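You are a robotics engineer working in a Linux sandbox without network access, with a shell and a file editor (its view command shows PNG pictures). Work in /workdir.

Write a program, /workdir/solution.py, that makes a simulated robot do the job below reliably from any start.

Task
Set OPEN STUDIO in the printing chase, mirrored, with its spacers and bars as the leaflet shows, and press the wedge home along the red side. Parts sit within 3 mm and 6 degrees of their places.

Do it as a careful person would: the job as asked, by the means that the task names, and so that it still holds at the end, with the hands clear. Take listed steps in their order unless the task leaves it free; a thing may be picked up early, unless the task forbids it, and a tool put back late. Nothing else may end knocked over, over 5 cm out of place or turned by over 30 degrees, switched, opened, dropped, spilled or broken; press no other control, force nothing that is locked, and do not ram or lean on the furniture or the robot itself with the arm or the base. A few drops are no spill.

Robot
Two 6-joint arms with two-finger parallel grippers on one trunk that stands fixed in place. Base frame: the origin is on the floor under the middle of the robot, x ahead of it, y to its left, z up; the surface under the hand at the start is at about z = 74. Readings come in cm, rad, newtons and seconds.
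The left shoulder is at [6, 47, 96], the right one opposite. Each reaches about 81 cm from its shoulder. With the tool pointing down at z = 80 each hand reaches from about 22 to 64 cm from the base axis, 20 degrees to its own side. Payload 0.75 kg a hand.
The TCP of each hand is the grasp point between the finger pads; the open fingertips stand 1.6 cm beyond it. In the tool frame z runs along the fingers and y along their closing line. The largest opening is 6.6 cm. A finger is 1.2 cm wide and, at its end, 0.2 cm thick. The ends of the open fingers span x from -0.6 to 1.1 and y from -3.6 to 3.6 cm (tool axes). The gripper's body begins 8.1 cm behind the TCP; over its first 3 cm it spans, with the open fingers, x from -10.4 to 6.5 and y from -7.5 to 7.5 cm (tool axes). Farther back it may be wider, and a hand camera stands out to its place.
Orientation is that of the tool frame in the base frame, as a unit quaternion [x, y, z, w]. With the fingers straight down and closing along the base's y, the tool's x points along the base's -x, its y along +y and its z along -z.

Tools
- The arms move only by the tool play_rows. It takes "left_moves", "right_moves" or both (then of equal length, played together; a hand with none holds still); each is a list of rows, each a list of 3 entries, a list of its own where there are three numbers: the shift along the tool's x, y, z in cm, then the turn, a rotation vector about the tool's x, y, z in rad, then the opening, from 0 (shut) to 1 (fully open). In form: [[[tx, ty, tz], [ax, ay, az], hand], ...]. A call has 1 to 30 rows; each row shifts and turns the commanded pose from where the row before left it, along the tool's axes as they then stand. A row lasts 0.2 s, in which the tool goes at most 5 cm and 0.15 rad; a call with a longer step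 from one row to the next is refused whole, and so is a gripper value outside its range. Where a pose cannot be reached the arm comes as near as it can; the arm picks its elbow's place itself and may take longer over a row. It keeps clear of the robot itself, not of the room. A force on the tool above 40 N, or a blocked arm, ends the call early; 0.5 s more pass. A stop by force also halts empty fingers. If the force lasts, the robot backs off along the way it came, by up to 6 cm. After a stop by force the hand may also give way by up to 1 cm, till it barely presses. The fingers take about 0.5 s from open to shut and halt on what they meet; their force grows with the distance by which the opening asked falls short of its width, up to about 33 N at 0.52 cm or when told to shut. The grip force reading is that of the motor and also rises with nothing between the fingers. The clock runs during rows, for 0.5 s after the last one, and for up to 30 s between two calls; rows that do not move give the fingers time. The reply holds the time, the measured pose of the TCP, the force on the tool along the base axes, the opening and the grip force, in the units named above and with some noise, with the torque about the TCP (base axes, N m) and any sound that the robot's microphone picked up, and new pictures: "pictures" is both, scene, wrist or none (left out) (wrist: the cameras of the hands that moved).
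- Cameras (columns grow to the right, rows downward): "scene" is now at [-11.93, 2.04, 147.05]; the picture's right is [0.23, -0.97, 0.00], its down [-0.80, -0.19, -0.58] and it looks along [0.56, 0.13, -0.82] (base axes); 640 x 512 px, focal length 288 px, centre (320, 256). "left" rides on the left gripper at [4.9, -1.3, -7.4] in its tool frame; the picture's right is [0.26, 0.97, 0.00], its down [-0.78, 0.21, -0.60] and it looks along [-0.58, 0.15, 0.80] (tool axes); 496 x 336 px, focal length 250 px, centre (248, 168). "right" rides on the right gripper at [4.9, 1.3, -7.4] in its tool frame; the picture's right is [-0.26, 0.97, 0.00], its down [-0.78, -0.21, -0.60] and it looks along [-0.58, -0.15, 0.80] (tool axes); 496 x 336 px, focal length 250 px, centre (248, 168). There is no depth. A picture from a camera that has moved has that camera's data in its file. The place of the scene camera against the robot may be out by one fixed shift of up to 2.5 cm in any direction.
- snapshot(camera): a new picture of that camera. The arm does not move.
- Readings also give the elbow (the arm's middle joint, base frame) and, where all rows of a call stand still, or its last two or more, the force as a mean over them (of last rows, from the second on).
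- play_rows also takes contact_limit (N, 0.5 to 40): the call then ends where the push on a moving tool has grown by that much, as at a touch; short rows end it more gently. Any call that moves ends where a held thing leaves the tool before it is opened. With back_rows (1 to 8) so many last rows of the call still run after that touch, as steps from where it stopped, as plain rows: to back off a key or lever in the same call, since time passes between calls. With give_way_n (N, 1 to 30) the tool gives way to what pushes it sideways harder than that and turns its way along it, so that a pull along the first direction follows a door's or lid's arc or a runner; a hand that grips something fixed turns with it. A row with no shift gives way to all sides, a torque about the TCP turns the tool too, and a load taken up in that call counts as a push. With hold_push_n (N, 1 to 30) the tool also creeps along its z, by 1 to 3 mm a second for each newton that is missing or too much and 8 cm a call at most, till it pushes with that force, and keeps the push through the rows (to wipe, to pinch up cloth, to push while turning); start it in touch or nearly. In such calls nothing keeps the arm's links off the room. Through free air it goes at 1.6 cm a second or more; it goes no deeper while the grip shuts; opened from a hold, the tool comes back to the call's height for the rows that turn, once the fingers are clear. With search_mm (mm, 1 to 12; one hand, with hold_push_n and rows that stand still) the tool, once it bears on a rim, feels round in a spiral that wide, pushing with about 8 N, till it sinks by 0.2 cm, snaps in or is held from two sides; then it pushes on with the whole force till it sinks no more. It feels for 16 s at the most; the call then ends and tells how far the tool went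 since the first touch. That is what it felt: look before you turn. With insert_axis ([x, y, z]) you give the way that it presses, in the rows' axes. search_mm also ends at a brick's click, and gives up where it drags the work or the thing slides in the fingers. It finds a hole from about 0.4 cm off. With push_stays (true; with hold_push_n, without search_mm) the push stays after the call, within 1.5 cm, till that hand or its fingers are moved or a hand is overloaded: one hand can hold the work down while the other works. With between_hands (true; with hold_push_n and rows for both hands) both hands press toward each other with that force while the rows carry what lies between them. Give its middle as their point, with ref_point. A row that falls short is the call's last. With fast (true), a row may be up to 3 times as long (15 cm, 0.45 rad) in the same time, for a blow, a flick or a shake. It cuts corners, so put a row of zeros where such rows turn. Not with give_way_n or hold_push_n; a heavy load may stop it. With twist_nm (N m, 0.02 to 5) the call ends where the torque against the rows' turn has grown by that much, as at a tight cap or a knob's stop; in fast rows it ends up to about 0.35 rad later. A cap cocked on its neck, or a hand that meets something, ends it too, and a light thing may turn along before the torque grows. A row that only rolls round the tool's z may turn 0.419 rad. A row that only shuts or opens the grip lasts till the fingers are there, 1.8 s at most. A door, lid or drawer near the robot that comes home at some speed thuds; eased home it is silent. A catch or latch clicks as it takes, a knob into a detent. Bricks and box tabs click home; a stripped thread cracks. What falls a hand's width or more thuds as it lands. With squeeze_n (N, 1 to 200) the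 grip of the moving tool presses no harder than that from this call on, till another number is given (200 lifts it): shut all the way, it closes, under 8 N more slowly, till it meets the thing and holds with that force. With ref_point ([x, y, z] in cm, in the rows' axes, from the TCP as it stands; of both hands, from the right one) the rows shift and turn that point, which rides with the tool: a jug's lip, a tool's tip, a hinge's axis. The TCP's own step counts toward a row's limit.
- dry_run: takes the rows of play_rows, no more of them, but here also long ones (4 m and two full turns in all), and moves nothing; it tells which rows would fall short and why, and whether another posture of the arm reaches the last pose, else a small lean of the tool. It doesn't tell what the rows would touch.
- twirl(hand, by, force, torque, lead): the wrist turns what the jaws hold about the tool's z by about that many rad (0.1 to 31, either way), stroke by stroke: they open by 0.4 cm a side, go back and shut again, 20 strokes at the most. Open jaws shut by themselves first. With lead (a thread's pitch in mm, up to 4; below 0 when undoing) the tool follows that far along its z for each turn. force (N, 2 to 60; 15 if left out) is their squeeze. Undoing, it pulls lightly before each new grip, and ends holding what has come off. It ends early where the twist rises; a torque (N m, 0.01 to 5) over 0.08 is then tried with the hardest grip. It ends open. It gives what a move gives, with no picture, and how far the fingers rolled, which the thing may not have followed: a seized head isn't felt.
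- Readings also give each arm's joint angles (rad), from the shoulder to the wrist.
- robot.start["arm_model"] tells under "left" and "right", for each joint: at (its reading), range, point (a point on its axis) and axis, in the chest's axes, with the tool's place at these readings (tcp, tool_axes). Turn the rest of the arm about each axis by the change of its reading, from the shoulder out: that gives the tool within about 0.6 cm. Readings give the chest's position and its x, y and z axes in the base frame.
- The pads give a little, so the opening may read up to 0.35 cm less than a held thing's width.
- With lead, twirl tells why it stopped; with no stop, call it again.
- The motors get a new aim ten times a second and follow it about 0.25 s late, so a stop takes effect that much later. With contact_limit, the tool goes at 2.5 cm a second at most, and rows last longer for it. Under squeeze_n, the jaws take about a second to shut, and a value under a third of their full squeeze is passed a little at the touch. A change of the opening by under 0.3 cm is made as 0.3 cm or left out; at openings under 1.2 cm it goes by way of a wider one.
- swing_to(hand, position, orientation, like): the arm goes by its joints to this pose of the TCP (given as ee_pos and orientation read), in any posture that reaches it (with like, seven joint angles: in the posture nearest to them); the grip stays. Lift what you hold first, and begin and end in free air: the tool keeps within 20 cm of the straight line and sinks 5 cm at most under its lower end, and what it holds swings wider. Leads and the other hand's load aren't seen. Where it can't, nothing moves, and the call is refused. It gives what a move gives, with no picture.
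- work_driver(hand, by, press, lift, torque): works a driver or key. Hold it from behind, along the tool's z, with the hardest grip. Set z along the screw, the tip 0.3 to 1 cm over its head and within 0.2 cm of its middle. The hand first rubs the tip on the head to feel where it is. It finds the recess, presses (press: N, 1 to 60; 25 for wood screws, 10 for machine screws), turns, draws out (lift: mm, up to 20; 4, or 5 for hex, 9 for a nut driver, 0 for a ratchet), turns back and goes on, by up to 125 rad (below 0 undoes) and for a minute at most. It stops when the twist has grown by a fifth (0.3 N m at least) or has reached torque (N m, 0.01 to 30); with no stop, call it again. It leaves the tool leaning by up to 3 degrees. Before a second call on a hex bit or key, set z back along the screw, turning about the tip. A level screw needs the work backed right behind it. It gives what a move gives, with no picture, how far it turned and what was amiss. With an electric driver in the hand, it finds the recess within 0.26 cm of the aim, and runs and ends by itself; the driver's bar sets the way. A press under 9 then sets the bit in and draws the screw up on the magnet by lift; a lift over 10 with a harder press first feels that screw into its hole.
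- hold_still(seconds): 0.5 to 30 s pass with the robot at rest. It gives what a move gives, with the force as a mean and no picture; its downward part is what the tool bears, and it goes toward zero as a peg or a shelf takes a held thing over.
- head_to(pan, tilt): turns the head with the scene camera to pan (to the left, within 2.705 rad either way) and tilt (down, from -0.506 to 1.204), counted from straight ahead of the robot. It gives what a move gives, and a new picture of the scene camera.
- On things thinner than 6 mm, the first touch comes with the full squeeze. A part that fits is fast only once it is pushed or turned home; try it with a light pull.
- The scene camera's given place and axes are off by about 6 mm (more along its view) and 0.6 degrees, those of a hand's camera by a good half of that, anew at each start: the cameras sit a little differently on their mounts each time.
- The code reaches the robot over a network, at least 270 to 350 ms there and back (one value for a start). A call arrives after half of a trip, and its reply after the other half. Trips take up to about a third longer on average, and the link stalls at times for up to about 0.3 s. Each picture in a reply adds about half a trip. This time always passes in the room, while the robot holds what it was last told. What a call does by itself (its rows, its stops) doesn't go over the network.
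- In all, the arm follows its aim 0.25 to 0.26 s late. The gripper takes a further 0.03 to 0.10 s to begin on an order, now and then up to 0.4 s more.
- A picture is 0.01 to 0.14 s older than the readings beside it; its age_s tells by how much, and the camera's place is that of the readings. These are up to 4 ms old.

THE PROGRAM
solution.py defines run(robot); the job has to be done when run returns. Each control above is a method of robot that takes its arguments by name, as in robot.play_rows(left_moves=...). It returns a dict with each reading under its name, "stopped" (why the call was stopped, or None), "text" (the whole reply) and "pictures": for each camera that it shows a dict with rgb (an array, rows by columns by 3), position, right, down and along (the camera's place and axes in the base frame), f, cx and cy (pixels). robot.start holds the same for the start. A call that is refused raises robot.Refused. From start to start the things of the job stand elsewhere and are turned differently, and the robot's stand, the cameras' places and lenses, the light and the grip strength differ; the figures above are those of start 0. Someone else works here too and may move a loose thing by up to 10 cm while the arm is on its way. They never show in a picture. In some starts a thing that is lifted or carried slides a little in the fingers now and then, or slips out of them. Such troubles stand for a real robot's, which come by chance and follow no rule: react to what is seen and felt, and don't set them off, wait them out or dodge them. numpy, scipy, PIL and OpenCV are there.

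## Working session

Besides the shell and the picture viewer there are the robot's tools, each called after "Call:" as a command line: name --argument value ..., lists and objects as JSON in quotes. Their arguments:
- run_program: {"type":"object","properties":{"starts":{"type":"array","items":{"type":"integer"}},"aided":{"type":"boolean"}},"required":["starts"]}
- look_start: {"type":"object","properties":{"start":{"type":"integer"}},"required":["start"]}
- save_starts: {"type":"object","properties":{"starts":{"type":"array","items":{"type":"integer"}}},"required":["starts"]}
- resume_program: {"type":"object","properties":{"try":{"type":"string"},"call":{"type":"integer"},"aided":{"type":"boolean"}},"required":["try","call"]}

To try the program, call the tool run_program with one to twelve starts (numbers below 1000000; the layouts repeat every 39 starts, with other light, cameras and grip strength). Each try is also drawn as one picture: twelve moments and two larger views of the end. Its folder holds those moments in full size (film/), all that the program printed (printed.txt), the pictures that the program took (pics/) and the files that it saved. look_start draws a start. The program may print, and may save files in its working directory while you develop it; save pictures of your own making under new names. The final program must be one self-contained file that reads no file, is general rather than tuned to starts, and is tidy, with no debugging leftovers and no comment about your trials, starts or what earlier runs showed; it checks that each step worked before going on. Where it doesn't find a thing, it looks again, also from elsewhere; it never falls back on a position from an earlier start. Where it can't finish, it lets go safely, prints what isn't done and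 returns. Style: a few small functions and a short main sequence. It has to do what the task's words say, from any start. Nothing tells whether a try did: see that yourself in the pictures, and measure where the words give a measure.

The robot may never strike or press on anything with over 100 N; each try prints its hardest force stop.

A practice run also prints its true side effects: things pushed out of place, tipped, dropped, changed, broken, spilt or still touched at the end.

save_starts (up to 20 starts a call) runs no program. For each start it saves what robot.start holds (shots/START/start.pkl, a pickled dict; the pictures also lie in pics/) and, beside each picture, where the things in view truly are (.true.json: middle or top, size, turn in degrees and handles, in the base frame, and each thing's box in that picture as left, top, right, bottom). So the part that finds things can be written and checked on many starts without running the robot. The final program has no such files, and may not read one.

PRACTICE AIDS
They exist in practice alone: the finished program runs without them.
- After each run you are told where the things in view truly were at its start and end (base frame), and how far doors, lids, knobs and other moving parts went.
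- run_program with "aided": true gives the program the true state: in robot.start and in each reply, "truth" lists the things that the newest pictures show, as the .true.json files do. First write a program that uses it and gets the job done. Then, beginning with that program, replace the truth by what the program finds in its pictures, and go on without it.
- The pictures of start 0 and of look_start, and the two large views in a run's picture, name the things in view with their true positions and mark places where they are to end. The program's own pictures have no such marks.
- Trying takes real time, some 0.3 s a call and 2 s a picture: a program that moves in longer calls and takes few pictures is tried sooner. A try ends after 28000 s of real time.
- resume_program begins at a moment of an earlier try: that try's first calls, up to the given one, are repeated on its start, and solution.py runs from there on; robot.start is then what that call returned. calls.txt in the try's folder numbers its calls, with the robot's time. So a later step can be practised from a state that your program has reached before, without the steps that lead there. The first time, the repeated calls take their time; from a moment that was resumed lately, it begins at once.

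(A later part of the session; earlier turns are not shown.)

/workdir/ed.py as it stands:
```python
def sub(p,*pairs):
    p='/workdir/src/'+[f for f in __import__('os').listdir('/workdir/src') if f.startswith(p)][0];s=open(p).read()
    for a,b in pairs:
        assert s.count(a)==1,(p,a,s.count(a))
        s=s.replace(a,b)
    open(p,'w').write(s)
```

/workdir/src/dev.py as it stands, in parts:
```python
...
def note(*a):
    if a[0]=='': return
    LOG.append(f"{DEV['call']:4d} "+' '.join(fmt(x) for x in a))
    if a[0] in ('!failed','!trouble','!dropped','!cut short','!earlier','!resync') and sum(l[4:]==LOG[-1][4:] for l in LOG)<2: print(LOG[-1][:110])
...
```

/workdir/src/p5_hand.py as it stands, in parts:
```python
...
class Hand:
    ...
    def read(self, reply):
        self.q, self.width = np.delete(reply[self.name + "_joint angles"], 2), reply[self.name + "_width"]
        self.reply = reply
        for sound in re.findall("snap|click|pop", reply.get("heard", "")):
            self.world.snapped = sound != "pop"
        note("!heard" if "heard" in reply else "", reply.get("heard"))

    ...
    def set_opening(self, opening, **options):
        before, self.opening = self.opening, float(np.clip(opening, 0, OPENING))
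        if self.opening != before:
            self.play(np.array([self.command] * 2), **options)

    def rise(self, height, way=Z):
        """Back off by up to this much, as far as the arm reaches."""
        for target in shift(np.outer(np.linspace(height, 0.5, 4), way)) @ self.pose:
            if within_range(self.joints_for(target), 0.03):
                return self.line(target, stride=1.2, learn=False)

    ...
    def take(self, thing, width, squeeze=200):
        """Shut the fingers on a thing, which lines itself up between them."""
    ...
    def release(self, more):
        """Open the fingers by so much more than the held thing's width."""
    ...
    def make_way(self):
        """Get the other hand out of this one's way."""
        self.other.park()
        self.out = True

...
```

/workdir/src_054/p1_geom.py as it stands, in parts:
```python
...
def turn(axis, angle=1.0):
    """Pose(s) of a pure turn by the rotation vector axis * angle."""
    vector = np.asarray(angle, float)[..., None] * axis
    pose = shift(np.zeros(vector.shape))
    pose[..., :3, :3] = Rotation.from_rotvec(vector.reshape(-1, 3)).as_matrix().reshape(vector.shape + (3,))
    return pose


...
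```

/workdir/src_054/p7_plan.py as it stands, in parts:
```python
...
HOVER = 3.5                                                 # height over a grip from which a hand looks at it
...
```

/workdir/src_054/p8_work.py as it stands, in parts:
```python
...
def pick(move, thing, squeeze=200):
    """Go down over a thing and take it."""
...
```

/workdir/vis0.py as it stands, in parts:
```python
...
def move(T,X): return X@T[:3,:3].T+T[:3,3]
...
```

```bash
cd /workdir && cat src/p5_hand.py
```

```text
# ---------------------------------------------------------------- a hand: soft joints, a camera and a gripper

BIAS = rad([0, 0.53, 0, 0, 0, 0])                       # command less reading of each joint at rest
SAG = rad([0, 1.5, 0.87, 0.83, 0.6, 0])                 # how that grows with the joint's load
FRICTION = rad([0.25, 0.25, 0.48, 0.15, 0.14, 0.35])    # and how much more it is in the way that the joint moved
LOAD_FRICTION = rad([0, 0.53, 0, 0, 0, 0])
STIFFNESS = np.array([68, 110, 150, 60, 130, 20]) * 100  # N cm a rad
ROBOT_BODY = Shape((1, 1, 1), "dark", boxes=[((-30, -70, 0), (18.5, 70, 84.7)), ((-9, 35, 0), (13.5, 59, 103)),
                                             ((-9, -59, 0), (13.5, -35, 103))])


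class Hand:
    def __init__(self, world, name):
        self.robot, self.world, self.name, self.side = world.robot, world, name, SIDES[name]
        self.cells = slice(0, 28) if name == "left" else slice(28, 56)
        self.read(self.robot.start)
        self.bias, self.last_view, self.opening = BIAS, self.q, OPENING
        self.command = self.q + self.lag(self.q, 0)
        self.samples, self.shades = [], []  # the first pictures, for the camera's place and the table's colour
        self.mount = (shift(4.85, 1.285 * self.side, -7.385) @ turn(Z, rad(-165.18 * self.side))
                      @ turn(Y, rad(36.63)) @ turn(Z, -np.pi / 2))
        self.nominal_mount = self.mount
        self.held = self.grasp = None       # the thing in the fingers and its pose in the hand's frame
        self.held_width, self.out = 0, True     # out: not parked
        self.oriented = False               # whether its camera has seen the chase

    def read(self, reply):
        self.q, self.width = np.delete(reply[self.name + "_joint angles"], 2), reply[self.name + "_width"]
        self.reply = reply
        for sound in re.findall("snap|click|pop", reply.get("heard", "")):
            self.world.snapped = sound != "pop"
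        note("!heard" if "heard" in reply else "", reply.get("heard"))

    # The true pose differs from the read one by joint offsets, sag, and twists at the base and the tool.

    def error_frames(self):
        errors = self.world.errors[self.cells]
        base = nudged(shift(shoulder(self.side)), errors[10:16]) @ shift(-shoulder(self.side))
        return base, nudged(np.eye(4), errors[16:22] + errors[22:])

    def loads(self, q):
        """Lever of a weight at the tool about each of the four middle joints, in half metres."""
        frames = joint_frames(self.side, q)
        moments = [np.cross(frames[j][..., :3, :3] @ joint_axes(self.side)[j],
                            frames[-1][..., :3, 3] - frames[j][..., :3, 3])[..., 2] for j in range(1, 5)]
        return np.stack(moments, -1) / 50

    def joint_errors(self, q):
        errors = self.world.errors[self.cells]
        return errors[:6] + (self.loads(q) * errors[6:10]) @ np.eye(6)[1:5]

    def pose_at(self, q):
        base, tool = self.error_frames()
        return base @ forward(self.side, q + self.joint_errors(q)) @ tool

    def joints_for(self, pose):
        base, tool = self.error_frames()
        q = inverse(self.side, inv(base) @ pose @ inv(tool))
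        return q - self.joint_errors(q - self.joint_errors(q))

    def error_slopes(self):
        pose, joints = self.pose, jacobian(self.side, self.q + self.joint_errors(self.q))
        axes = np.kron(np.eye(2), pose[:3, :3])
        return np.c_[joints, joints[:, 1:5] * self.loads(self.q), lever(pose[:3, 3] - shoulder(self.side)), axes, axes]

    @property
    def pose(self):
        return self.pose_at(self.q)

    @property
    def other(self):
        return self.world.hands[self.name == "left"]

    def reaches(self, poses):
        return within_range(self.joints_for(poses))

    # Moving

    def lag(self, q, ways):
        """How far the joints stay behind their command when they come to q in the given ways (+1 or -1)."""
        loads = self.loads(q) @ np.eye(6)[1:5]
        return self.bias + loads * SAG + ways * (FRICTION + np.abs(loads) * LOAD_FRICTION)

    def play(self, commands, **options):
        """Send joint commands as rows of tool steps; False if the robot ended the call early."""
        stations = [self.command]
        for command in commands:
            count = int(np.abs(command - stations[-1]).sum() / 0.135) + 2
            stations += list(np.linspace(stations[-1], command, count)[1:])
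        stations = np.array(stations)
        poses = forward(self.side, stations)
        steps = [twist_between(np.eye(4), inv(a) @ b) for a, b in zip(poses, poses[1:])]
        rows = [[step[:3].tolist(), step[3:].tolist(), self.opening / OPENING] for step in steps]
        for first in range(0, len(rows), 30):
            self.read(self.robot.play_rows(**{self.name + "_moves": rows[first:first + 30]}, **options))
            if self.held:
                self.held.pose = self.pose @ self.grasp
            unreached = re.search(r"out of reach.*?row (\d+)", self.reply["text"])
            if unreached or self.reply["stopped"]:
                note("!cut short", self.reply["stopped"], [(k, v) for k, v in self.reply.items() if "reach" in k])
                self.command = self.q if self.reply["stopped"] else stations[first + int(unreached[1]) - 1]
                return False
        self.command = commands[-1]
        return True

    def drive(self, path, learn=True, friction=1):
        """Take the joints through a path, commanding ahead by their lag and learning from the miss."""
        ways = np.sign(np.round(np.diff(np.vstack([self.q, path]), axis=0), 6))
        leads = self.lag(path, ways * friction)
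        commands = np.vstack([self.q + leads[0], path + leads])
        gap = int(np.abs(commands[0] - self.command).sum() / 0.07) + 1
        if not self.play(np.vstack([np.linspace(self.command, commands[0], gap + 1)[1:], commands[1:]])):
            raise Trouble(f"the {self.name} arm was stopped: {self.reply['stopped'] or 'out of reach'}")
        if learn:
            self.bias = self.bias + 0.25 * np.clip(path[-1] - self.q, -0.012, 0.012) * np.abs(ways[-1])

    def line(self, target, stride=0.7, learn=True):
        """Move the hand straight to a nearby pose."""
        start = self.pose
        twist = twist_between(start, target)
        count = int(max(norm(twist[:3]) / stride, norm(twist[3:]) / 0.05)) + 1
        path = self.joints_for(nudged(start, np.linspace(0, 1, count + 1)[1:, None] * twist))
        if not within_range(path, 0.04 + np.abs(self.q - np.clip(self.q, JOINT_MIN, JOINT_MAX))).all():
            raise Trouble(f"the {self.name} arm cannot reach along its way")
        self.drive(path, learn)

    def settle(self, target, tolerance=0.1):
        """Go to a pose, then trim it with as few joints as will do, since each one that moves adds scatter."""
        scale, error, friction, bias = np.array([1, 1, 1, 5, 5, 5]), np.zeros(6), 1, self.bias
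        self.line(target)
        for _ in range(5):
            before, error = error, twist_between(self.pose, target) * scale
            friction *= 0.5 if error @ before < 0 else 1        # an overshoot shows that there is less
            if norm(error[:3]) > 1.1 or (norm(error[:3]) < tolerance and norm(error[3:]) < 2 * tolerance):
                break
            slopes = self.error_slopes()[:, :6] * scale[:, None] * grid(*[(0, 1)] * 6)[1:, None]
            steps = np.linalg.pinv(slopes) @ error
            costs = norm((slopes @ steps[..., None])[..., 0] - error, axis=1) ** 2 + (slopes ** 2).sum((1, 2)) * 4e-6
            self.drive(self.q + steps[costs.argmin()][None], friction=friction)
        note("settled", norm(self.pose[:3, 3] - target[:3, 3]))
        if norm(self.pose[:3, 3] - target[:3, 3]) > 0.35:
            self.bias = bias        # misses in contact tell nothing of the lag
            raise Trouble(f"the {self.name} hand has met something")

    def bear(self, pose, force, friction=0):
        """Command a pose and, beyond it, what the joints give when the tool exerts a force (N) there."""
        q = self.joints_for(pose)
        command = q + self.lag(q, friction * np.sign(q - self.q)) + force @ jacobian(self.side, q)[:3] / STIFFNESS
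        return self.play(np.linspace(self.command, command, 5)[1:])

    def shove(self, target, down=0):
        """Go on level to a pose in steps, with as much force as the friction needs and a given force downward."""
        start, way, force = self.pose, twist_between(self.pose, target), np.zeros(3)
        for share in (*np.linspace(0, 1, int(norm(way[:3])) + 2)[1:], 1, 1, 1, 1):
            goal = nudged(start, way * share)
            moved = self.bear(goal, force - down * Z, 0.7)
            miss = (goal - self.pose)[:3, 3] * (1, 1, 0)
            force = np.clip(force + 1.6 * miss, -24, 24)
            note("shove", force, (goal - self.pose)[:3, 3], self.reply[self.name + "_wrist_force"])
            if not moved or norm(miss) > 3.5 or (share == 1 and norm(miss) < 0.5):
                break

    def ease(self, offset):
        """Take the force off what the hand presses on, by a step too short to carry anything away."""
        self.drive(self.joints_for(shift(offset) @ self.pose)[None], learn=False)

    def set_opening(self, opening, **options):
        before, self.opening = self.opening, float(np.clip(opening, 0, OPENING))
        if self.opening != before:
            self.play(np.array([self.command] * 2), **options)

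    def rise(self, height, way=Z):
        """Back off by up to this much, as far as the arm reaches."""
        for target in shift(np.outer(np.linspace(height, 0.5, 4), way)) @ self.pose:
            if within_range(self.joints_for(target), 0.03):
                return self.line(target, stride=1.2, learn=False)

    # Holding

    def take(self, thing, width, squeeze=200):
        """Shut the fingers on a thing, which lines itself up between them."""
        opening, tips = self.opening, shift(TIP_MIDDLE, 0, TIP)
        self.set_opening(0, squeeze_n=squeeze)
        note("take", thing, width, self.width, inv(self.pose) @ thing.pose)
        if not -0.55 < self.width - width < 0.3:
            self.set_opening(opening)
            thing.misses += 1
            raise Trouble(f"the fingers missed the {thing.kind}")
        grasp = inv(self.pose) @ thing.pose
        across = grasp[:3, np.abs(grasp[1, :3]).argmax()]
        self.grasp = tips @ turn(np.cross(across * np.sign(across[1]), Y)) @ inv(tips) @ grasp
        self.grasp[1, 3] = 0
        self.held, self.held_width = thing, self.width
        thing.held, thing.placed, thing.failures, thing.setbacks = True, False, [], 0

    def release(self, more):
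        """Open the fingers by so much more than the held thing's width."""
        thing, self.held = self.held, None
        self.set_opening(self.held_width + 0.2 + more)
        thing.held = self.other.held is thing
        if not thing.held:
            pose = levelled(thing.pose)
            pose[2, 3] = self.world.ground(thing.position) + thing.shape.height(pose)
            self.world.reset(thing, pose, TUMBLED * 0.6)

    def fit_load(self, picture, grasp, deviations=(0.1, 0.04, 0.08, 0.015, 0.01, 0.02)):
        """The likeliest pose of the held thing, if it may have moved by so much about the fingertips."""
        pose, arm = self.pose @ grasp, grasp[:3, 3] - (TIP_MIDDLE, 0, TIP)
        root = np.kron(np.eye(2), self.pose[:3, :3]) @ lever(arm) * deviations
        starts = nudged(pose, grid(np.linspace(-1.5, 1.5, 7), (0,), (0,), (0,), (-1.5, 0, 1.5), (0,)) @ root.T)
        matches = [fit(picture, HELD_SHAPES[self.held.kind], pose, root @ root.T, search=start is None, start=start)
                   for start in (None, *starts)]
        moves = [norm(inv(root) @ twist_between(pose, match.pose)) for match in matches]
        return matches[np.argmax([match.score - 0.004 * move ** 2 for match, move in zip(matches, moves)])]

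    def inspect_load(self, picture):
        """Measure how the held thing sits in the fingers; False if it does not show there."""
        match = self.fit_load(picture, self.grasp)
        if match.score < 0.85:
            slipped = self.fit_load(picture, self.grasp, (0.45, 0.04, 0.45, 0.05, 0.15, 0.03))
            match = slipped if slipped.score > match.score + 0.12 * (match.score > 0.68) else match
        note("load", self.held, match, twist_between(self.grasp, inv(self.pose) @ match.pose))
        if match.score > 0.68:
            self.grasp, self.held.pose = inv(self.pose) @ match.pose, match.pose
        return match.score > 0.68

    # Keeping clear

    def balls(self, width, load=None):
        """The hand's balls, with points on the edges of a load (shape, pose in the hand)."""
        if load is None:
            return hand_balls(width)
        shape, grasp = load
        points = grid(*[np.linspace(-half, half, int(half * 1.6) + 2) for half in shape.half])
        return np.vstack([hand_balls(width), np.c_[apply(grasp, points), np.zeros(len(points))]])

    def clearance(self, poses, balls, without=()):
        """Least gap to the things, the table and the robot at each of the poses; the body counts as wider."""
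        points = apply(poses, balls[:, :3])
        low, high = points.min((0, 1)) - 6, points.max((0, 1)) + 6
        near = [(shape, pose) for shape, pose in self.world.placed(self.held, *without)
                if ((pose[:3, 3] + shape.radius > low) & (pose[:3, 3] - shape.radius < high)).all()]
        if self.other.held and self.other.held not in without:
            near.append((HAND, self.other.pose))
        gaps = Solids(near + [(ROBOT_BODY, UPRIGHT)]).distance(points.reshape(-1, 3)).reshape(points.shape[:2])
        return (np.minimum(gaps, points[..., 2] - TABLE) - balls[:, 3] - 0.3 * (balls[:, 3] > 0)).min(1)

    def joint_path(self, stations, stride):
        """Joint angles from station to station, in steps that move the tool by the stride at most."""
        path = []
        for a, b in zip(stations, stations[1:]):
            travel = norm(np.diff(forward(self.side, np.linspace(a, b, 5))[:, :3, 3], axis=0), axis=1).max() * 4
            path += list(np.linspace(a, b, int(max(travel / stride, np.abs(b - a).sum() / 0.13)) + 2)[1:])

    def travel(self, target):
        """Go to a pose by a way that is clear, staying as low as the things on the table allow."""
        balls = self.balls(round(max(self.width, self.opening), 1), self.held and (self.held.shape, self.grasp))
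        ends, goal = np.array([self.pose, target]), self.joints_for(target)
        margins = np.minimum(self.clearance(ends, balls) - 0.15, 1.0)
        detours = grid((0, -4, -9, -15, 4.5, 9.5), (0, -6, 6), (0, 1.5, 3.5, 7, 12))
        for detour in sorted(detours, key=lambda detour: norm(detour * (1.5, 1.6, 1))):
            stations = [self.q, *self.joints_for(shift(detour) @ ends)[:2 * detour.any()], goal]
            if not within_range(np.array(stations[1:]), 0.04).all():
                continue
            path = self.joint_path(stations, 2.2 if self.held else 3.2)
            poses = self.pose_at(path)
            needed = np.minimum(margins + 0.25 * norm(poses[:, None, :3, 3] - ends[:, :3, 3], axis=2), 1).min(1)
            if (self.clearance(poses, balls) > needed).all():
                return self.fly(path)
        raise NoWay(f"the {self.name} arm finds no clear way")

    def fly(self, path):
        """Drive through free air, where a wide miss means that the robot's command is not what it is taken for."""
        bias = np.clip(self.bias, BIAS - 0.013, BIAS + 0.013)       # any more is drift of the command
        self.command, self.bias = self.command + bias - self.bias, bias
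        self.drive(path)
        if norm(self.pose[:3, 3] - self.pose_at(path[-1])[:3, 3]) > 0.9:
            note("!resync", self.q - path[-1])
            self.command, self.bias = self.command + self.q - path[-1], bias
            self.drive(self.joint_path([self.q, path[-1]], 1))

    def park(self):
        if self.out:
            self.travel(shift(29, -41 * self.side, 98) @ DOWN)
            self.out = False

    def make_way(self):
        """Get the other hand out of this one's way."""
        self.other.park()
        self.out = True

    # Seeing

    def calibrate(self, data):
        """Find where the camera sits from the open fingertips, as the place that best suits all its first pictures."""
        nominal, eye = self.nominal_mount, self.nominal_mount[:3, 3]
        self.samples.append(Picture(data, nominal))
        spread = lever(-eye) @ np.diag([0.3, 0.3, 0.45, 0.003, 0.003, 0.003]) ** 2 @ lever(-eye).T
        found = fit(self.samples[-1], FINGERTIPS, UPRIGHT, spread).pose
        sights = grid((0,), (-OPENING / 2, OPENING / 2), (TIP,)) - eye      # an inner edge may pass for the outline
        starts = [shift(sight * share) @ found for sight in sights for share in np.linspace(-0.09, 0.09, 7)]
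        trials = [[fit(picture, FINGERTIPS, UPRIGHT, spread, search=False, start=start) for picture in self.samples]
                  for start in (nominal @ inv(self.mount), *starts)]
        matches = max(trials, key=lambda matches: sum(match.score for match in matches))
        if twists := [twist_between(nominal, inv(match.pose) @ nominal) for match in matches if match.score > 0.8]:
            self.mount = nudged(nominal, np.median(twists, 0))

    def see(self):
        """Take a picture and bring the known things up to date with it."""
        self.read(self.robot.play_rows(**{self.name + "_moves": [[[0, 0, 0], [0, 0, 0], self.opening / OPENING]]},
                                       pictures="wrist"))
        data = self.reply["pictures"][self.name]
        return self.study(data)

    def study(self, data):
        """Check the load and track the known things in a camera's data; gives the picture."""
        if self.width > OPENING - 0.1 and len(self.samples) < 6:
            self.calibrate(data)
        self.world.drift(self, norm(self.q - self.last_view))
        self.last_view, picture = self.q, Picture(data, self.pose @ self.mount)
        picture.mask_fingers(self.pose, self.width)
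        if len(self.shades) < 8:
            self.shades.append(picture.table_shades())
        picture.sort_colours(table_colour(self.shades))
        self.world.count += 1
        if self.held and self.inspect_load(picture):
            self.held.seen = self.world.count
        self.world.observe(self, picture)
        return picture

    def aim(self, point, distance, bearing):
        """A clear pose from which the camera sees a point, as nearly from the given direction as it can."""
        outward = np.cross(point - shoulder(self.side), Z)
        outward /= norm(outward)
        yaw, lean, roll = rad(grid(range(0, 360, 20), (-15, 0, 15, 30, 45), (-20, 0, 20))).T
        poses = turn(outward, lean) @ turn(np.cross(outward, Z), roll) @ turn(Z, yaw) @ DOWN
        sights = (poses @ self.mount)[:, :3, :3] @ (0, -0.22, 0.975)
        poses[:, :3, 3] = point - distance * sights - apply(poses, self.mount[:3, 3])
        joints, balls, solids = self.joints_for(poses), hand_balls(OPENING), Solids(
            [(thing.shape, thing.pose) for thing in self.world.all("leaflet")])
        costs = norm(sights + bearing / norm(bearing), axis=1) + 0.08 * norm(joints - self.q, axis=1)
        for k in np.argsort(costs):
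            if (within_range(joints[k]) and self.clearance(poses[k][None], balls)[0] > 2
                    and not solids.hide(point - distance * sights[k], point[None])[0]):
                return poses[k]
        return None
```

```bash
cd /workdir && cat t_gauge.py && grep -h "take.*spacer" runs/05[2-5]*/log.txt | head -5
```

```text
from off import *
import re,os,collections
rows=[]
for d in sorted(glob.glob('runs/04[2-9]*')+glob.glob('runs/05*')):
    if not os.path.exists(d+'/rec.pkl') or not os.path.exists(d+'/log.txt'): continue
    L=open(d+'/log.txt').read().split('\n')
    G=[(i,re.match(r'\s*(\d+) !gauge spacer#(\d+) ([\d.]+) ([\d.]+)',l)) for i,l in enumerate(L)];G=[(i,m) for i,m in G if m]
    if not G: continue
    C=pickle.load(open(d+'/rec.pkl','rb'))
    full=[float(l.split()[4])-float(l.split()[3]) for l in L if re.match(r'\s*\d+ take [A-Z]#',l)]
    for i,m in G:
        call=int(m[1]);r=C[call][2];hand='left' if 'left_moves' in C[call][1] else 'right';pos=np.array(r[hand+'_ee_pos'])
        def near(rng):
            for k in rng:
                t=[t for t in C[k][2].get('truth',[]) if 'spacer' in t['name'] and norm((t['centre']-pos)[:2])<4] if C[k][2]['pictures'] else []
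                if t: return min(t,key=lambda t:norm(t['centre']-pos))
        a,b=near(range(call,max(0,call-30),-1)),near(range(call,min(len(C),call+30)))
        if a: rows.append((float(m[3]),float(m[4]),a['tilt'],b and b['tilt'],a['centre'][2],r[hand+'_finger_force'],round(np.median(full),2) if full else None,d[5:],call))
rows.sort(key=lambda r:r[0])
side=lambda t:45<t<135
print(collections.Counter((r[0],'side' if side(r[2]) else 'up') for r in rows))
for r in rows:
    if side(r[2]) or r[0]<1.74 or r[0]>1.8: print(r)
 597 take spacer#21 1.80 1.63 (0.28,-0.03,1.83 y-89.9 t164.3)
 605 take spacer#16 1.80 1.73 (0.71,0.11,1.46 y-90.5 t165.6)
 616 take spacer#16 3.40 3.29 (0.33,0.15,1.76 y-179.4 t150.1)
 777 take spacer#21 3.40 3.29 (0.25,-0.17,1.70 y-179.6 t119.7)
 798 take spacer#21 1.80 1.73 (0.61,0.07,1.90 y-90.1 t179.4)
```

```bash
cd /workdir && ls runs | tail -30 && grep -n "gauge\|take" runs/055_start289/log.txt | cut -c1-200 | head -30; cat resume.py
```

```text
053_start259
053_start260
053_start262
053_start268
053_start270
053_start272
054_start273
054_start274
054_start275
054_start276
054_start277
054_start278
054_start279
054_start280
054_start281
054_start282
054_start283
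054_start284
055_start281
055_start285
055_start286
055_start287
055_start288
055_start289
055_start290
055_start291
055_start292
055_start293
055_start294
055_start295
437:  70 take P#5 2.40 2.28 (0.34,0.12,1.91 y90.3 t179.6)
530: 123 take spacer#20 1.80 1.72 (0.28,0.02,1.95 y-90.2 t172.5)
531: 123 !gauge spacer#20 1.72 1.80
542: 135 take spacer#20 3.40 3.28 (0.25,-0.07,1.74 y179.7 t156.7)
588: 170 take O#4 3.40 3.28 (0.32,-0.08,1.86 y-179.7 t164.6)
630: 190 take P#5 3.40 3.28 (0.44,-0.02,1.88 y179.8 t165.0)
692: 213 take E#6 3.40 3.28 (0.44,-0.07,1.86 y179.9 t172.3)
754: 233 take N#12 3.40 3.28 (0.43,-0.05,1.89 y-179.6 t179.7)
820: 257 take spacer#16 1.80 1.75 (0.19,0.04,1.64 y-89.9 t165.0)
821: 257 !gauge spacer#16 1.75 1.80
835: 267 take spacer#16 1.80 1.68 (0.37,-0.01,1.76 y90.0 t165.0)
875: 286 take spacer#16 1.80 1.75 (0.53,0.06,2.00 y90.0 t179.7)
876: 286 !gauge spacer#16 1.75 1.80
881: 297 take spacer#16 3.40 3.30 (0.14,0.06,1.89 y-179.3 t157.1)
937: 329 take bar#18 1.70 1.60 (4.54,-0.13,3.55 y179.8 t157.4)
962: 341 take bar#18 1.70 1.60 (4.33,0.12,3.52 y-179.8 t157.2)
1087: 401 take S#11 3.40 3.28 (0.13,-0.06,1.85 y0.4 t172.5)
1153: 429 take T#10 3.40 3.28 (0.30,0.01,1.86 y0.0 t179.7)
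1227: 457 take U#8 3.40 3.28 (0.34,-0.00,1.95 y-179.8 t179.8)
1308: 487 take D#14 3.40 3.28 (0.40,0.00,1.85 y-180.0 t179.5)
1397: 515 take I#13 1.30 1.19 (0.99,0.29,2.38 y-89.7 t147.2)
1423: 531 take I#13 3.40 3.28 (0.49,-0.00,1.95 y-0.6 t172.3)
1496: 563 take O#7 3.40 3.28 (0.19,0.03,2.14 y179.7 t179.8)
1590: 595 take bar#17 1.70 1.60 (4.33,-0.44,3.59 y-4.7 t154.8)
1608: 615 take bar#17 1.70 1.58 (0.48,0.16,1.79 y179.8 t157.0)
1745: 661 take wedge#19 2.70 2.75 (-4.20,-0.00,1.50 y-0.1 t90.5)
1842: 699 take wedge#19 2.70 2.58 (-4.19,-0.01,1.62 y-179.4 t90.4)
1882: 726 take wedge#19 1.40 1.28 (0.39,0.13,2.03 y-179.9 t179.9)
"""python3 resume.py RUN | python3 resume.py RUN@CALL [RUN@CALL ...] [experiment.py] : dev solution that goes on from checkpoints"""
import sys,pickle,base64,zlib,subprocess
args=sys.argv[1:]
if '@' not in args[0]: print(sorted(pickle.load(open(f'/workdir/runs/{args[0]}/checks.pkl','rb'))));sys.exit()
body=open(args.pop()).read() if args[-1].endswith('.py') else 'def go_on(robot,world): _whole(robot,world)\n'
blobs=[]
for a in args:
    run,call=a.split('@');call=int(call)
    K=pickle.load(open(f'/workdir/runs/{run}/checks.pkl','rb'));r=pickle.load(open(f'/workdir/runs/{run}/rec.pkl','rb'))[call][2]
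    blobs.append((list(r['left_joint angles'])+list(r['right_joint angles']),base64.b64encode(zlib.compress(K[call])).decode()))
open('/tmp/exp.py','w').write(f'''import base64,zlib
_whole=run
_BLOBS={blobs!r}
def run(robot):
    q=np.r_[robot.start['left_joint angles'],robot.start['right_joint angles']]
    go_on(robot,restore(robot,zlib.decompress(base64.b64decode(min(_BLOBS,key=lambda b:norm(q-b[0]))[1]))))
'''+body)
subprocess.run(['python3','/workdir/build.py','dev','/tmp/exp.py'])
```

```bash
cd /workdir && export OMP_NUM_THREADS=1 && python3 - <<'E'
import glob,re,collections,numpy as np
allv=collections.Counter();med=[]
bars=collections.Counter()
for d in sorted(glob.glob('runs/04[2-9]*')+glob.glob('runs/05*')):
    try: L=open(d+'/log.txt').read().split('\n')
    except: continue
    full=[round(float(l.split()[3])-float(l.split()[4]),2) for l in L if re.match(r'\s*\d+ take [A-Z]#',l)]
    b=[round(float(l.split()[3])-float(l.split()[4]),2) for l in L if re.match(r'\s*\d+ take bar#',l)]
    allv.update(full);bars.update(b)
    if full: med.append(np.median(full))
print(sorted(allv.items()));print(sorted(bars.items()));print(sorted(collections.Counter(np.round(med,2)).items()))
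E
python3 t_gauge.py | head -60
```

```text
[(-0.1, 1), (0.02, 1), (0.03, 1), (0.04, 2), (0.06, 3), (0.07, 8), (0.08, 6), (0.09, 16), (0.1, 78), (0.11, 411), (0.12, 680), (0.13, 249), (0.14, 53), (0.32, 1), (0.81, 1), (3.4, 2)]
[(0.1, 81), (0.11, 65), (0.12, 109), (0.13, 68), (0.14, 5)]
[(np.float64(0.1), 4), (np.float64(0.11), 34), (np.float64(0.12), 57), (np.float64(0.13), 19), (np.float64(0.14), 5)]
Counter({(1.74, 'up'): 115, (1.75, 'up'): 104, (1.73, 'up'): 46, (1.76, 'up'): 38, (1.65, 'side'): 14, (1.66, 'side'): 5, (1.63, 'side'): 4, (1.78, 'up'): 4, (1.79, 'up'): 4, (1.85, 'up'): 3, (1.72, 'up'): 2, (1.77, 'up'): 2, (1.81, 'up'): 2, (1.64, 'side'): 1, (1.72, 'side'): 1, (1.8, 'up'): 1, (1.83, 'up'): 1, (1.88, 'up'): 1, (1.9, 'up'): 1})
(1.63, 1.8, 90, 90, 74.9, 9.7, np.float64(-0.11), '044_start81', 263)
(1.63, 1.8, 90, 90, 74.9, 9.5, np.float64(-0.11), '052_start211', 597)
(1.63, 1.8, 90, 90, 74.9, 8.5, np.float64(-0.11), '052_start216', 308)
(1.63, 1.8, 90, 90, 74.9, 8.7, np.float64(-0.12), '054_start273', 224)
(1.64, 1.8, 90, 90, 74.9, 7.8, np.float64(-0.12), '053_start250', 123)
(1.65, 1.8, 90, 90, 74.9, 8.3, np.float64(-0.13), '042_start12', 232)
(1.65, 1.8, 90, 90, 74.9, 9.2, np.float64(-0.11), '042_start16', 126)
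(1.65, 1.8, 90, 90, 74.9, 7.9, np.float64(-0.13), '043_start39', 249)
(1.65, 1.8, 90, 90, 74.9, 8.0, np.float64(-0.13), '043_start60', 298)
(1.65, 1.8, 90, 90, 74.9, 8.6, np.float64(-0.13), '047_start172', 123)
(1.65, 1.8, 90, 90, 74.9, 7.7, np.float64(-0.12), '050_start195', 236)
(1.65, 1.8, 90, 90, 74.9, 8.4, np.float64(-0.12), '050_start207', 236)
(1.65, 1.8, 90, 90, 74.9, 8.3, np.float64(-0.11), '052_start221', 231)
(1.65, 1.8, 90, 90, 74.9, 8.6, np.float64(-0.13), '053_start243', 249)
(1.65, 1.8, 90, 90, 74.9, 8.9, np.float64(-0.13), '053_start243', 320)
(1.65, 1.8, 90, 90, 74.9, 9.6, np.float64(-0.12), '053_start260', 227)
(1.65, 1.8, 90, 90, 74.9, 8.0, np.float64(-0.12), '054_start276', 106)
(1.65, 1.8, 90, 90, 74.9, 7.8, np.float64(-0.1), '054_start282', 241)
(1.65, 1.8, 90, 90, 74.9, 8.5, np.float64(-0.12), '055_start285', 232)
(1.66, 1.8, 90, 90, 74.9, 8.2, np.float64(-0.12), '042_start9', 255)
(1.66, 1.8, 90, 90, 74.9, 9.5, np.float64(-0.11), '044_start104', 231)
(1.66, 1.8, 90, 90, 74.9, 8.8, np.float64(-0.12), '047_start165', 239)
(1.66, 1.8, 90, 90, 74.9, 8.0, np.float64(-0.14), '050_start198', 248)
(1.66, 1.8, 90, 90, 74.9, 8.6, np.float64(-0.12), '055_start294', 253)
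(1.72, 1.8, 0, 0, 75.6, 8.5, np.float64(-0.12), '050_start197', 134)
(1.72, 1.8, 0, 0, 74.8, 8.7, np.float64(-0.12), '050_start197', 301)
(1.72, 1.8, 90, 90, 74.9, 7.9, np.float64(-0.12), '055_start289', 123)
(1.73, 1.8, 0, 0, 75.6, 8.6, np.float64(-0.12), '042_start11', 249)
(1.73, 1.8, 0, 0, 74.8, 9.4, np.float64(-0.12), '042_start11', 297)
(1.73, 1.8, 0, 0, 74.8, 8.8, np.float64(-0.12), '042_start9', 282)
(1.73, 1.8, 0, 0, 75.6, 8.7, np.float64(-0.13), '043_start39', 83)
(1.73, 1.8, 0, 0, 74.8, 8.6, np.float64(-0.13), '043_start59', 118)
(1.73, 1.8, 0, 0, 75.6, 9.1, np.float64(-0.13), '043_start59', 263)
(1.73, 1.8, 0, 0, 75.6, 8.8, np.float64(-0.14), '043_start70', 242)
(1.73, 1.8, 0, 0, 74.8, 9.3, np.float64(-0.14), '043_start70', 272)
(1.73, 1.8, 0, 0, 75.6, 8.5, np.float64(-0.11), '044_start104', 82)
(1.73, 1.8, 0, 0, 74.8, 8.1, np.float64(-0.11), '044_start104', 257)
(1.73, 1.8, 0, 0, 75.6, 8.5, np.float64(-0.12), '044_start84', 107)
(1.73, 1.8, 14, 14, 75.2, 8.3, np.float64(-0.12), '044_start84', 262)
(1.73, 1.8, 0, 0, 74.8, 8.2, np.float64(-0.12), '044_start84', 287)
(1.73, 1.8, 0, 0, 75.6, 8.6, np.float64(-0.11), '045_start101', 112)
(1.73, 1.8, 0, 0, 75.6, 9.7, np.float64(-0.11), '045_start101', 256)
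(1.73, 1.8, 0, 0, 74.8, 8.3, np.float64(-0.11), '045_start112', 90)
(1.73, 1.8, 0, 0, 75.6, 8.9, np.float64(-0.13), '045_start140', 245)
(1.73, 1.8, 0, 0, 74.8, 8.9, np.float64(-0.13), '045_start140', 270)
(1.73, 1.8, 0, 0, 74.8, 8.5, np.float64(-0.11), '047_start139', 307)
(1.73, 1.8, 0, 0, 75.6, 9.2, np.float64(-0.12), '047_start165', 99)
(1.73, 1.8, 0, 0, 75.6, 9.0, np.float64(-0.12), '047_start176', 96)
(1.73, 1.8, 0, 0, 75.6, 8.7, np.float64(-0.12), '047_start176', 230)
(1.73, 1.8, 0, 0, 74.8, 8.7, np.float64(-0.12), '047_start176', 255)
(1.73, 1.8, 0, 0, 75.6, 8.8, np.float64(-0.14), '050_start198', 96)
(1.73, 1.8, 0, 0, 74.8, 8.3, np.float64(-0.1), '050_start203', 93)
(1.73, 1.8, 0, 0, 75.6, 8.8, np.float64(-0.1), '050_start203', 277)
(1.73, 1.8, 0, 0, 74.8, 8.4, np.float64(-0.14), '050_start209', 104)
(1.73, 1.8, 17, 17, 75.3, 8.9, np.float64(-0.14), '050_start209', 283)
(1.73, 1.8, 0, 0, 74.8, 8.8, np.float64(-0.14), '050_start209', 316)
(1.73, 1.8, 0, 0, 74.8, 9.1, None, '051_start203', 45)
(1.73, 1.8, 0, 0, 75.6, 8.9, np.float64(-0.11), '052_start211', 605)
(1.73, 1.8, 0, 0, 74.8, 8.5, np.float64(-0.11), '052_start211', 798)
```

```bash
cd /workdir && cp -r src src_055 && PYTHONPATH=. python3 - <<'E'
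from ed import sub
sub('p8',('def pick(move, thing, squeeze=200):','def pick(move, thing):'),
 ('hand.take(thing, move.width, squeeze)','hand.take(thing, move.width)'),
 ('''    move.hand.make_way()
    pick(move, spacer, squeeze=10)
    note("!gauge", spacer, move.hand.width, move.width)
    if (move.hand.width > 1.71) != (move.width > 1.75):
        spacer.pose = spacer.pose @ turn(Y, np.pi / 2)
    move.hand.release(1)
    move.hand.rise(HOVER)
''','''    hand = move.hand
    hand.make_way()
    pick(move, spacer)
    hand.set_opening(hand.width + 0.6)      # the first squeeze lines it up, the second tells its width
    hand.set_opening(0)
    note("!gauge", spacer, hand.width, move.width, hand.held_width)
    if (min(hand.width, hand.held_width) > SPACER_FELT) != (move.width > 1.75):
        spacer.pose = spacer.pose @ turn(Y, np.pi / 2)
    hand.release(1)
    hand.rise(HOVER)
'''),
 ('''PATIENCE = 150 ''','''SPACER_FELT = 1.635                                 # least opening on an upright spacer in a hard grip
PATIENCE = 150 '''))
sub('p5',('def take(self, thing, width, squeeze=200):','def take(self, thing, width):'),('self.set_opening(0, squeeze_n=squeeze)','self.set_opening(0, squeeze_n=200)'))
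E
grep -n "shove\|cut short\|!chase" runs/055_start285/log.txt | tail -60 | cut -c1-200; grep -n "^RIM\|RIM =" src/*.py; grep -c "cut short" runs/05[3-5]*/log.txt | grep -v ":0"
```

```text
365:  45 !chase (53.47,2.83,74.81 y-89.8 t0.2) (37.00,2.84,74.79 y-89.8 t0.2)
372:  57 shove [-1.21 -0.25  0.  ] [-0.76 -0.16  0.02] [12.5, -10.5, -5.8]
373:  58 shove [-2.79 -1.01  0.  ] [-0.99 -0.47  0.05] [13.8, -8.4, -5.6]
374:  59 shove [-4.6  -1.97  0.  ] [-1.13 -0.6   0.04] [10.1, -2.1, -5.4]
375:  60 shove [-6.28 -2.74  0.  ] [-1.05 -0.48  0.03] [13.3, -3.4, -3.5]
376:  61 shove [-7.44 -3.08  0.  ] [-0.72 -0.21 -0.07] [14.8, -2.2, -2.0]
377:  62 shove [-8.13 -3.06  0.  ] [-0.44  0.02 -0.06] [13.7, -1.2, -2.7]
378:  63 shove [-8.12 -2.71  0.  ] [ 0.01  0.22 -0.03] [13.1, -2.7, -1.7]
379:  64 shove [-8.14 -2.23  0.  ] [-0.02  0.3   0.02] [14.8, -2.5, -3.7]
380:  65 shove [-8.01 -1.79  0.  ] [ 0.08  0.28 -0.02] [12.6, -4.0, -1.3]
381:  66 shove [-8.12 -1.47  0.  ] [-0.07  0.2   0.01] [12.7, -4.2, -1.7]
382:  67 shove [-8.03 -1.17  0.  ] [ 0.06  0.19 -0.01] [13.0, -4.0, -2.0]
383:  68 shove [-8.41 -0.87  0.  ] [-0.24  0.19  0.  ] [13.5, -4.6, -1.6]
384:  69 shove [-8.46 -0.69  0.  ] [-0.03  0.11  0.02] [13.3, -4.7, -0.7]
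385:  70 shove [-8.94 -0.5   0.  ] [-0.3   0.12 -0.01] [11.8, -2.0, -1.7]
386:  71 shove [-9.38 -0.52  0.  ] [-0.27 -0.01  0.05] [13.2, -2.5, -0.3]
387:  72 shove [-9.71 -0.56  0.  ] [-0.21 -0.03  0.07] [14.0, -3.5, 0.0]
388:  73 shove [-9.91 -0.48  0.  ] [-0.12  0.05 -0.01] [11.2, -1.0, -2.9]
399:  78 !chase (37.17,3.00,74.79 y-89.5 t0.2) (37.00,2.84,74.79 y-89.8 t0.2)
1726: 638 !chase (37.20,2.96,74.80 y-90.1 t0.2) (53.01,2.84,74.79 y-89.8 t0.2)
1758: 647 shove [1.38 0.04 0.  ] [0.86 0.02 0.21] [-8.3, 10.2, 10.5]
1759: 648 shove [3.62 0.54 0.  ] [1.4  0.32 0.18] [-8.1, 7.3, 7.8]
1760: 649 shove [6.94 1.32 0.  ] [2.08 0.49 0.17] [-18.8, 11.9, 12.8]
1761: 650 shove [11.36  2.62  0.  ] [2.76 0.81 0.19] [-22.6, 11.3, 14.7]
1762: 651 !cut short stopped in row 4 (left hand): the arm was blocked (hand on something outside); the commanded pose is now the measured one []
1763: 651 shove [14.68  3.9   0.  ] [2.07 0.8  0.17] [2.1, -1.4, 1.2]
1799: 657 !chase (39.04,2.80,74.79 y-91.4 t0.2) (53.01,2.84,74.79 y-89.8 t0.2)
1831: 665 shove [1.29 0.1  0.  ] [0.81 0.06 0.16] [-7.4, 7.4, 9.3]
1832: 666 shove [3.82 0.64 0.  ] [1.58 0.34 0.14] [-11.3, 11.0, 13.5]
1833: 667 shove [7.02 1.86 0.  ] [2.   0.76 0.12] [-14.6, 8.8, 12.3]
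1834: 668 shove [11.65  3.21  0.  ] [2.89 0.84 0.17] [-23.6, 11.0, 15.5]
1835: 669 !cut short stopped in row 4 (left hand): the arm was blocked (hand on something outside); the commanded pose is now the measured one []
1836: 669 shove [16.48  4.97  0.  ] [3.02 1.1  0.2 ] [1.7, -0.7, 1.5]
1872: 675 !chase (40.16,2.73,74.79 y-93.0 t0.2) (53.01,2.84,74.79 y-89.8 t0.2)
1880: 685 shove [1.47 0.02 0.  ] [0.92 0.01 0.21] [-8.8, 11.5, 13.3]
1881: 686 shove [3.76 0.51 0.  ] [1.43 0.3  0.13] [-10.8, 9.7, 13.1]
1882: 687 shove [6.75 1.58 0.  ] [1.87 0.67 0.16] [-13.2, 6.3, 10.0]
1883: 688 shove [8.3  2.36 0.  ] [0.97 0.49 0.19] [-14.0, 5.5, 9.9]
1884: 689 shove [8.28 2.14 0.  ] [-0.01 -0.14  0.2 ] [-12.0, 5.4, 8.6]
1885: 690 shove [7.76 1.69 0.  ] [-0.32 -0.28  0.16] [-12.0, 5.1, 7.8]
1886: 691 shove [7.8  1.55 0.  ] [ 0.03 -0.09  0.18] [-14.0, 6.3, 7.7]
1887: 692 shove [7.93 1.41 0.  ] [ 0.08 -0.09  0.2 ] [-12.5, 3.2, 6.2]
1888: 693 shove [8.2  1.23 0.  ] [ 0.17 -0.12  0.25] [-13.7, 6.4, 7.8]
1889: 694 shove [8.31 1.15 0.  ] [ 0.07 -0.04  0.25] [-13.2, 5.2, 7.9]
1890: 695 shove [8.32 0.89 0.  ] [ 0.01 -0.17  0.27] [-13.0, 6.4, 7.7]
1891: 696 shove [8.91 1.12 0.  ] [0.37 0.14 0.32] [-13.3, 3.6, 5.3]
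1892: 697 shove [9.07 0.82 0.  ] [ 0.1  -0.19  0.29] [-14.2, 5.3, 7.5]
1893: 698 shove [9.23 0.71 0.  ] [ 0.11 -0.07  0.33] [-14.4, 4.8, 5.4]
1930: 703 !chase (52.81,2.53,74.79 y-89.9 t0.2) (53.01,2.84,74.79 y-89.8 t0.2)
src/p2_shapes.py:6:INNER, FLOOR, RIM = np.array([6.95, 5.95]), -0.45, 0.8      # the chase's well, from its middle
runs/053_start250/log.txt:2
runs/053_start259/log.txt:1
runs/053_start272/log.txt:1
runs/054_start281/log.txt:4
runs/054_start283/log.txt:2
runs/055_start281/log.txt:1
runs/055_start285/log.txt:2
runs/055_start288/log.txt:1
runs/055_start289/log.txt:1
runs/055_start290/log.txt:1
```

```bash
cd /workdir && export OMP_NUM_THREADS=1 && python3 - <<'E'
import glob,re,collections,numpy as np
for d in sorted(glob.glob('runs/05[0345]*')):
    try: L=open(d+'/log.txt').read().split('\n')
    except: continue
    idx=[i for i,l in enumerate(L) if '!pressed' in l]
    if not idx: continue
    S=[l for l in L[idx[-1]:] if ' shove ' in l]
    if not S: continue
    V=[]
    for l in S:
        a=re.findall(r'\[([^\]]*)\]',l)
        V.append([float(x) for s in a for x in s.replace(',',' ').split()])
    V=np.array(V)
    n=sum('!chase' in l for l in L[idx[-1]:]);cut=sum('cut short' in l for l in L[idx[-1]:])
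    print(d[5:],n,cut,'fx max %.1f'%V[:,0].max(),'dz %.2f..%.2f'%(V[:,5].min(),V[:,5].max()),'Fz %.1f..%.1f'%(V[:,8].min(),V[:,8].max()))
E
grep -h "cut short" runs/05[3-5]*/log.txt | cut -c1-170
```

```text
050_start195 2 0 fx max 12.3 dz -0.19..0.26 Fz 1.3..11.2
050_start196 2 0 fx max 9.6 dz -0.08..0.25 Fz 1.3..16.9
050_start197 2 0 fx max 11.6 dz 0.14..0.59 Fz 0.4..12.4
050_start198 2 0 fx max 9.9 dz -0.05..0.35 Fz 1.6..13.0
050_start201 2 0 fx max 9.9 dz 0.02..0.35 Fz -0.1..9.0
050_start205 2 0 fx max 9.3 dz 0.07..0.35 Fz 1.7..18.0
050_start206 2 0 fx max 9.9 dz 0.15..0.49 Fz 1.8..7.6
050_start207 2 0 fx max 11.0 dz 0.07..0.39 Fz 0.9..12.7
050_start208 2 0 fx max 10.4 dz 0.01..0.45 Fz 1.1..11.9
050_start209 2 0 fx max 10.4 dz -0.04..0.45 Fz -1.3..10.5
050_start210 2 0 fx max 10.3 dz -0.02..0.50 Fz 1.5..10.8
053_start235 2 0 fx max 10.3 dz -0.21..0.13 Fz 1.2..17.6
053_start236 2 0 fx max 11.4 dz 0.08..0.48 Fz 0.3..11.7
053_start241 2 0 fx max 10.1 dz 0.06..0.34 Fz 1.1..14.6
053_start250 3 1 fx max 14.8 dz -0.16..0.20 Fz -1.1..20.4
053_start253 2 0 fx max 10.2 dz -0.14..0.42 Fz -1.5..5.9
053_start259 2 0 fx max 10.2 dz 0.00..0.53 Fz 0.7..7.8
053_start262 2 0 fx max 10.1 dz 0.03..0.41 Fz -2.2..10.2
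053_start272 2 0 fx max 10.6 dz -0.02..0.56 Fz 1.8..10.8
054_start273 2 0 fx max 11.0 dz -0.02..0.45 Fz -1.1..7.7
054_start274 2 0 fx max 9.6 dz 0.07..0.36 Fz 1.6..16.0
054_start275 2 0 fx max 12.4 dz 0.17..0.32 Fz 1.7..12.2
054_start276 2 0 fx max 10.7 dz -0.17..0.55 Fz 1.1..13.1
054_start277 2 0 fx max 12.4 dz 0.16..0.44 Fz 1.5..10.7
054_start278 2 0 fx max 11.9 dz 0.11..0.36 Fz -1.4..12.3
054_start279 2 0 fx max 12.3 dz -0.02..0.28 Fz 1.6..14.7
054_start280 2 0 fx max 9.9 dz 0.10..0.39 Fz 1.7..14.8
054_start282 2 0 fx max 12.1 dz 0.18..0.37 Fz 2.5..13.3
054_start283 2 0 fx max 10.5 dz -0.09..0.52 Fz -0.8..7.3
054_start284 2 0 fx max 10.1 dz 0.21..0.51 Fz 1.7..7.4
055_start281 2 0 fx max 12.2 dz 0.10..0.46 Fz -3.8..11.7
055_start285 4 2 fx max 16.5 dz 0.12..0.33 Fz 1.2..15.5
055_start286 2 0 fx max 12.2 dz 0.05..0.46 Fz 1.8..12.5
055_start287 2 0 fx max 10.3 dz 0.07..0.36 Fz 1.6..11.1
055_start288 2 0 fx max 12.8 dz 0.15..0.33 Fz 2.1..13.6
055_start289 2 0 fx max 11.5 dz -0.06..0.48 Fz 2.1..11.3
055_start290 2 0 fx max 11.4 dz -0.01..0.37 Fz -1.6..10.1
055_start291 2 0 fx max 13.2 dz 0.01..0.35 Fz 0.9..13.8
055_start292 2 0 fx max 10.4 dz 0.13..0.41 Fz 1.8..14.4
055_start293 2 0 fx max 13.1 dz -0.01..0.33 Fz 1.6..14.6
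055_start294 2 0 fx max 10.4 dz -0.04..0.45 Fz 1.7..12.9
055_start295 2 0 fx max 10.8 dz 0.03..0.49 Fz 2.0..13.9
 681 !cut short stopped in row 9 (right hand): the held thing left the tool; the commanded pose is now the measured one []
 817 !cut short stopped in row 4 (left hand): the arm was blocked (hand on something outside); the commanded pose is now the measured one []
 121 !cut short stopped in row 4 (right hand): the held thing left the tool; the commanded pose is now the measured one []
 541 !cut short stopped in row 9 (right hand): the held thing left the tool; the commanded pose is now the measured one []
1575 !cut short stopped in row 4 (right hand): the arm was blocked (hand on something outside); the commanded pose is now the measured one []
1593 !cut short stopped in row 4 (right hand): the force on the tool passed its limit at 40 N (the readings are from after the stop); the commanded pose is now the measur
1609 !cut short stopped in row 4 (right hand): the force on the tool passed its limit at 40 N (the readings are from after the stop); the commanded pose is now the measur
1626 !cut short stopped in row 4 (right hand): the arm was blocked (hand on something outside); the commanded pose is now the measured one []
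 142 !cut short stopped in row 4 (left hand): the held thing left the tool; the commanded pose is now the measured one []
 650 !cut short stopped in row 4 (right hand): the held thing left the tool; the commanded pose is now the measured one []
 144 !cut short stopped in row 2 (left hand): the held thing left the tool; the commanded pose is now the measured one []
 651 !cut short stopped in row 4 (left hand): the arm was blocked (hand on something outside); the commanded pose is now the measured one []
 669 !cut short stopped in row 4 (left hand): the arm was blocked (hand on something outside); the commanded pose is now the measured one []
 254 !cut short stopped in row 4 (right hand): the held thing left the tool; the commanded pose is now the measured one []
 331 !cut short stopped in row 9 (right hand): the held thing left the tool; the commanded pose is now the measured one []
 586 !cut short stopped in row 4 (right hand): the held thing left the tool; the commanded pose is now the measured one []
```

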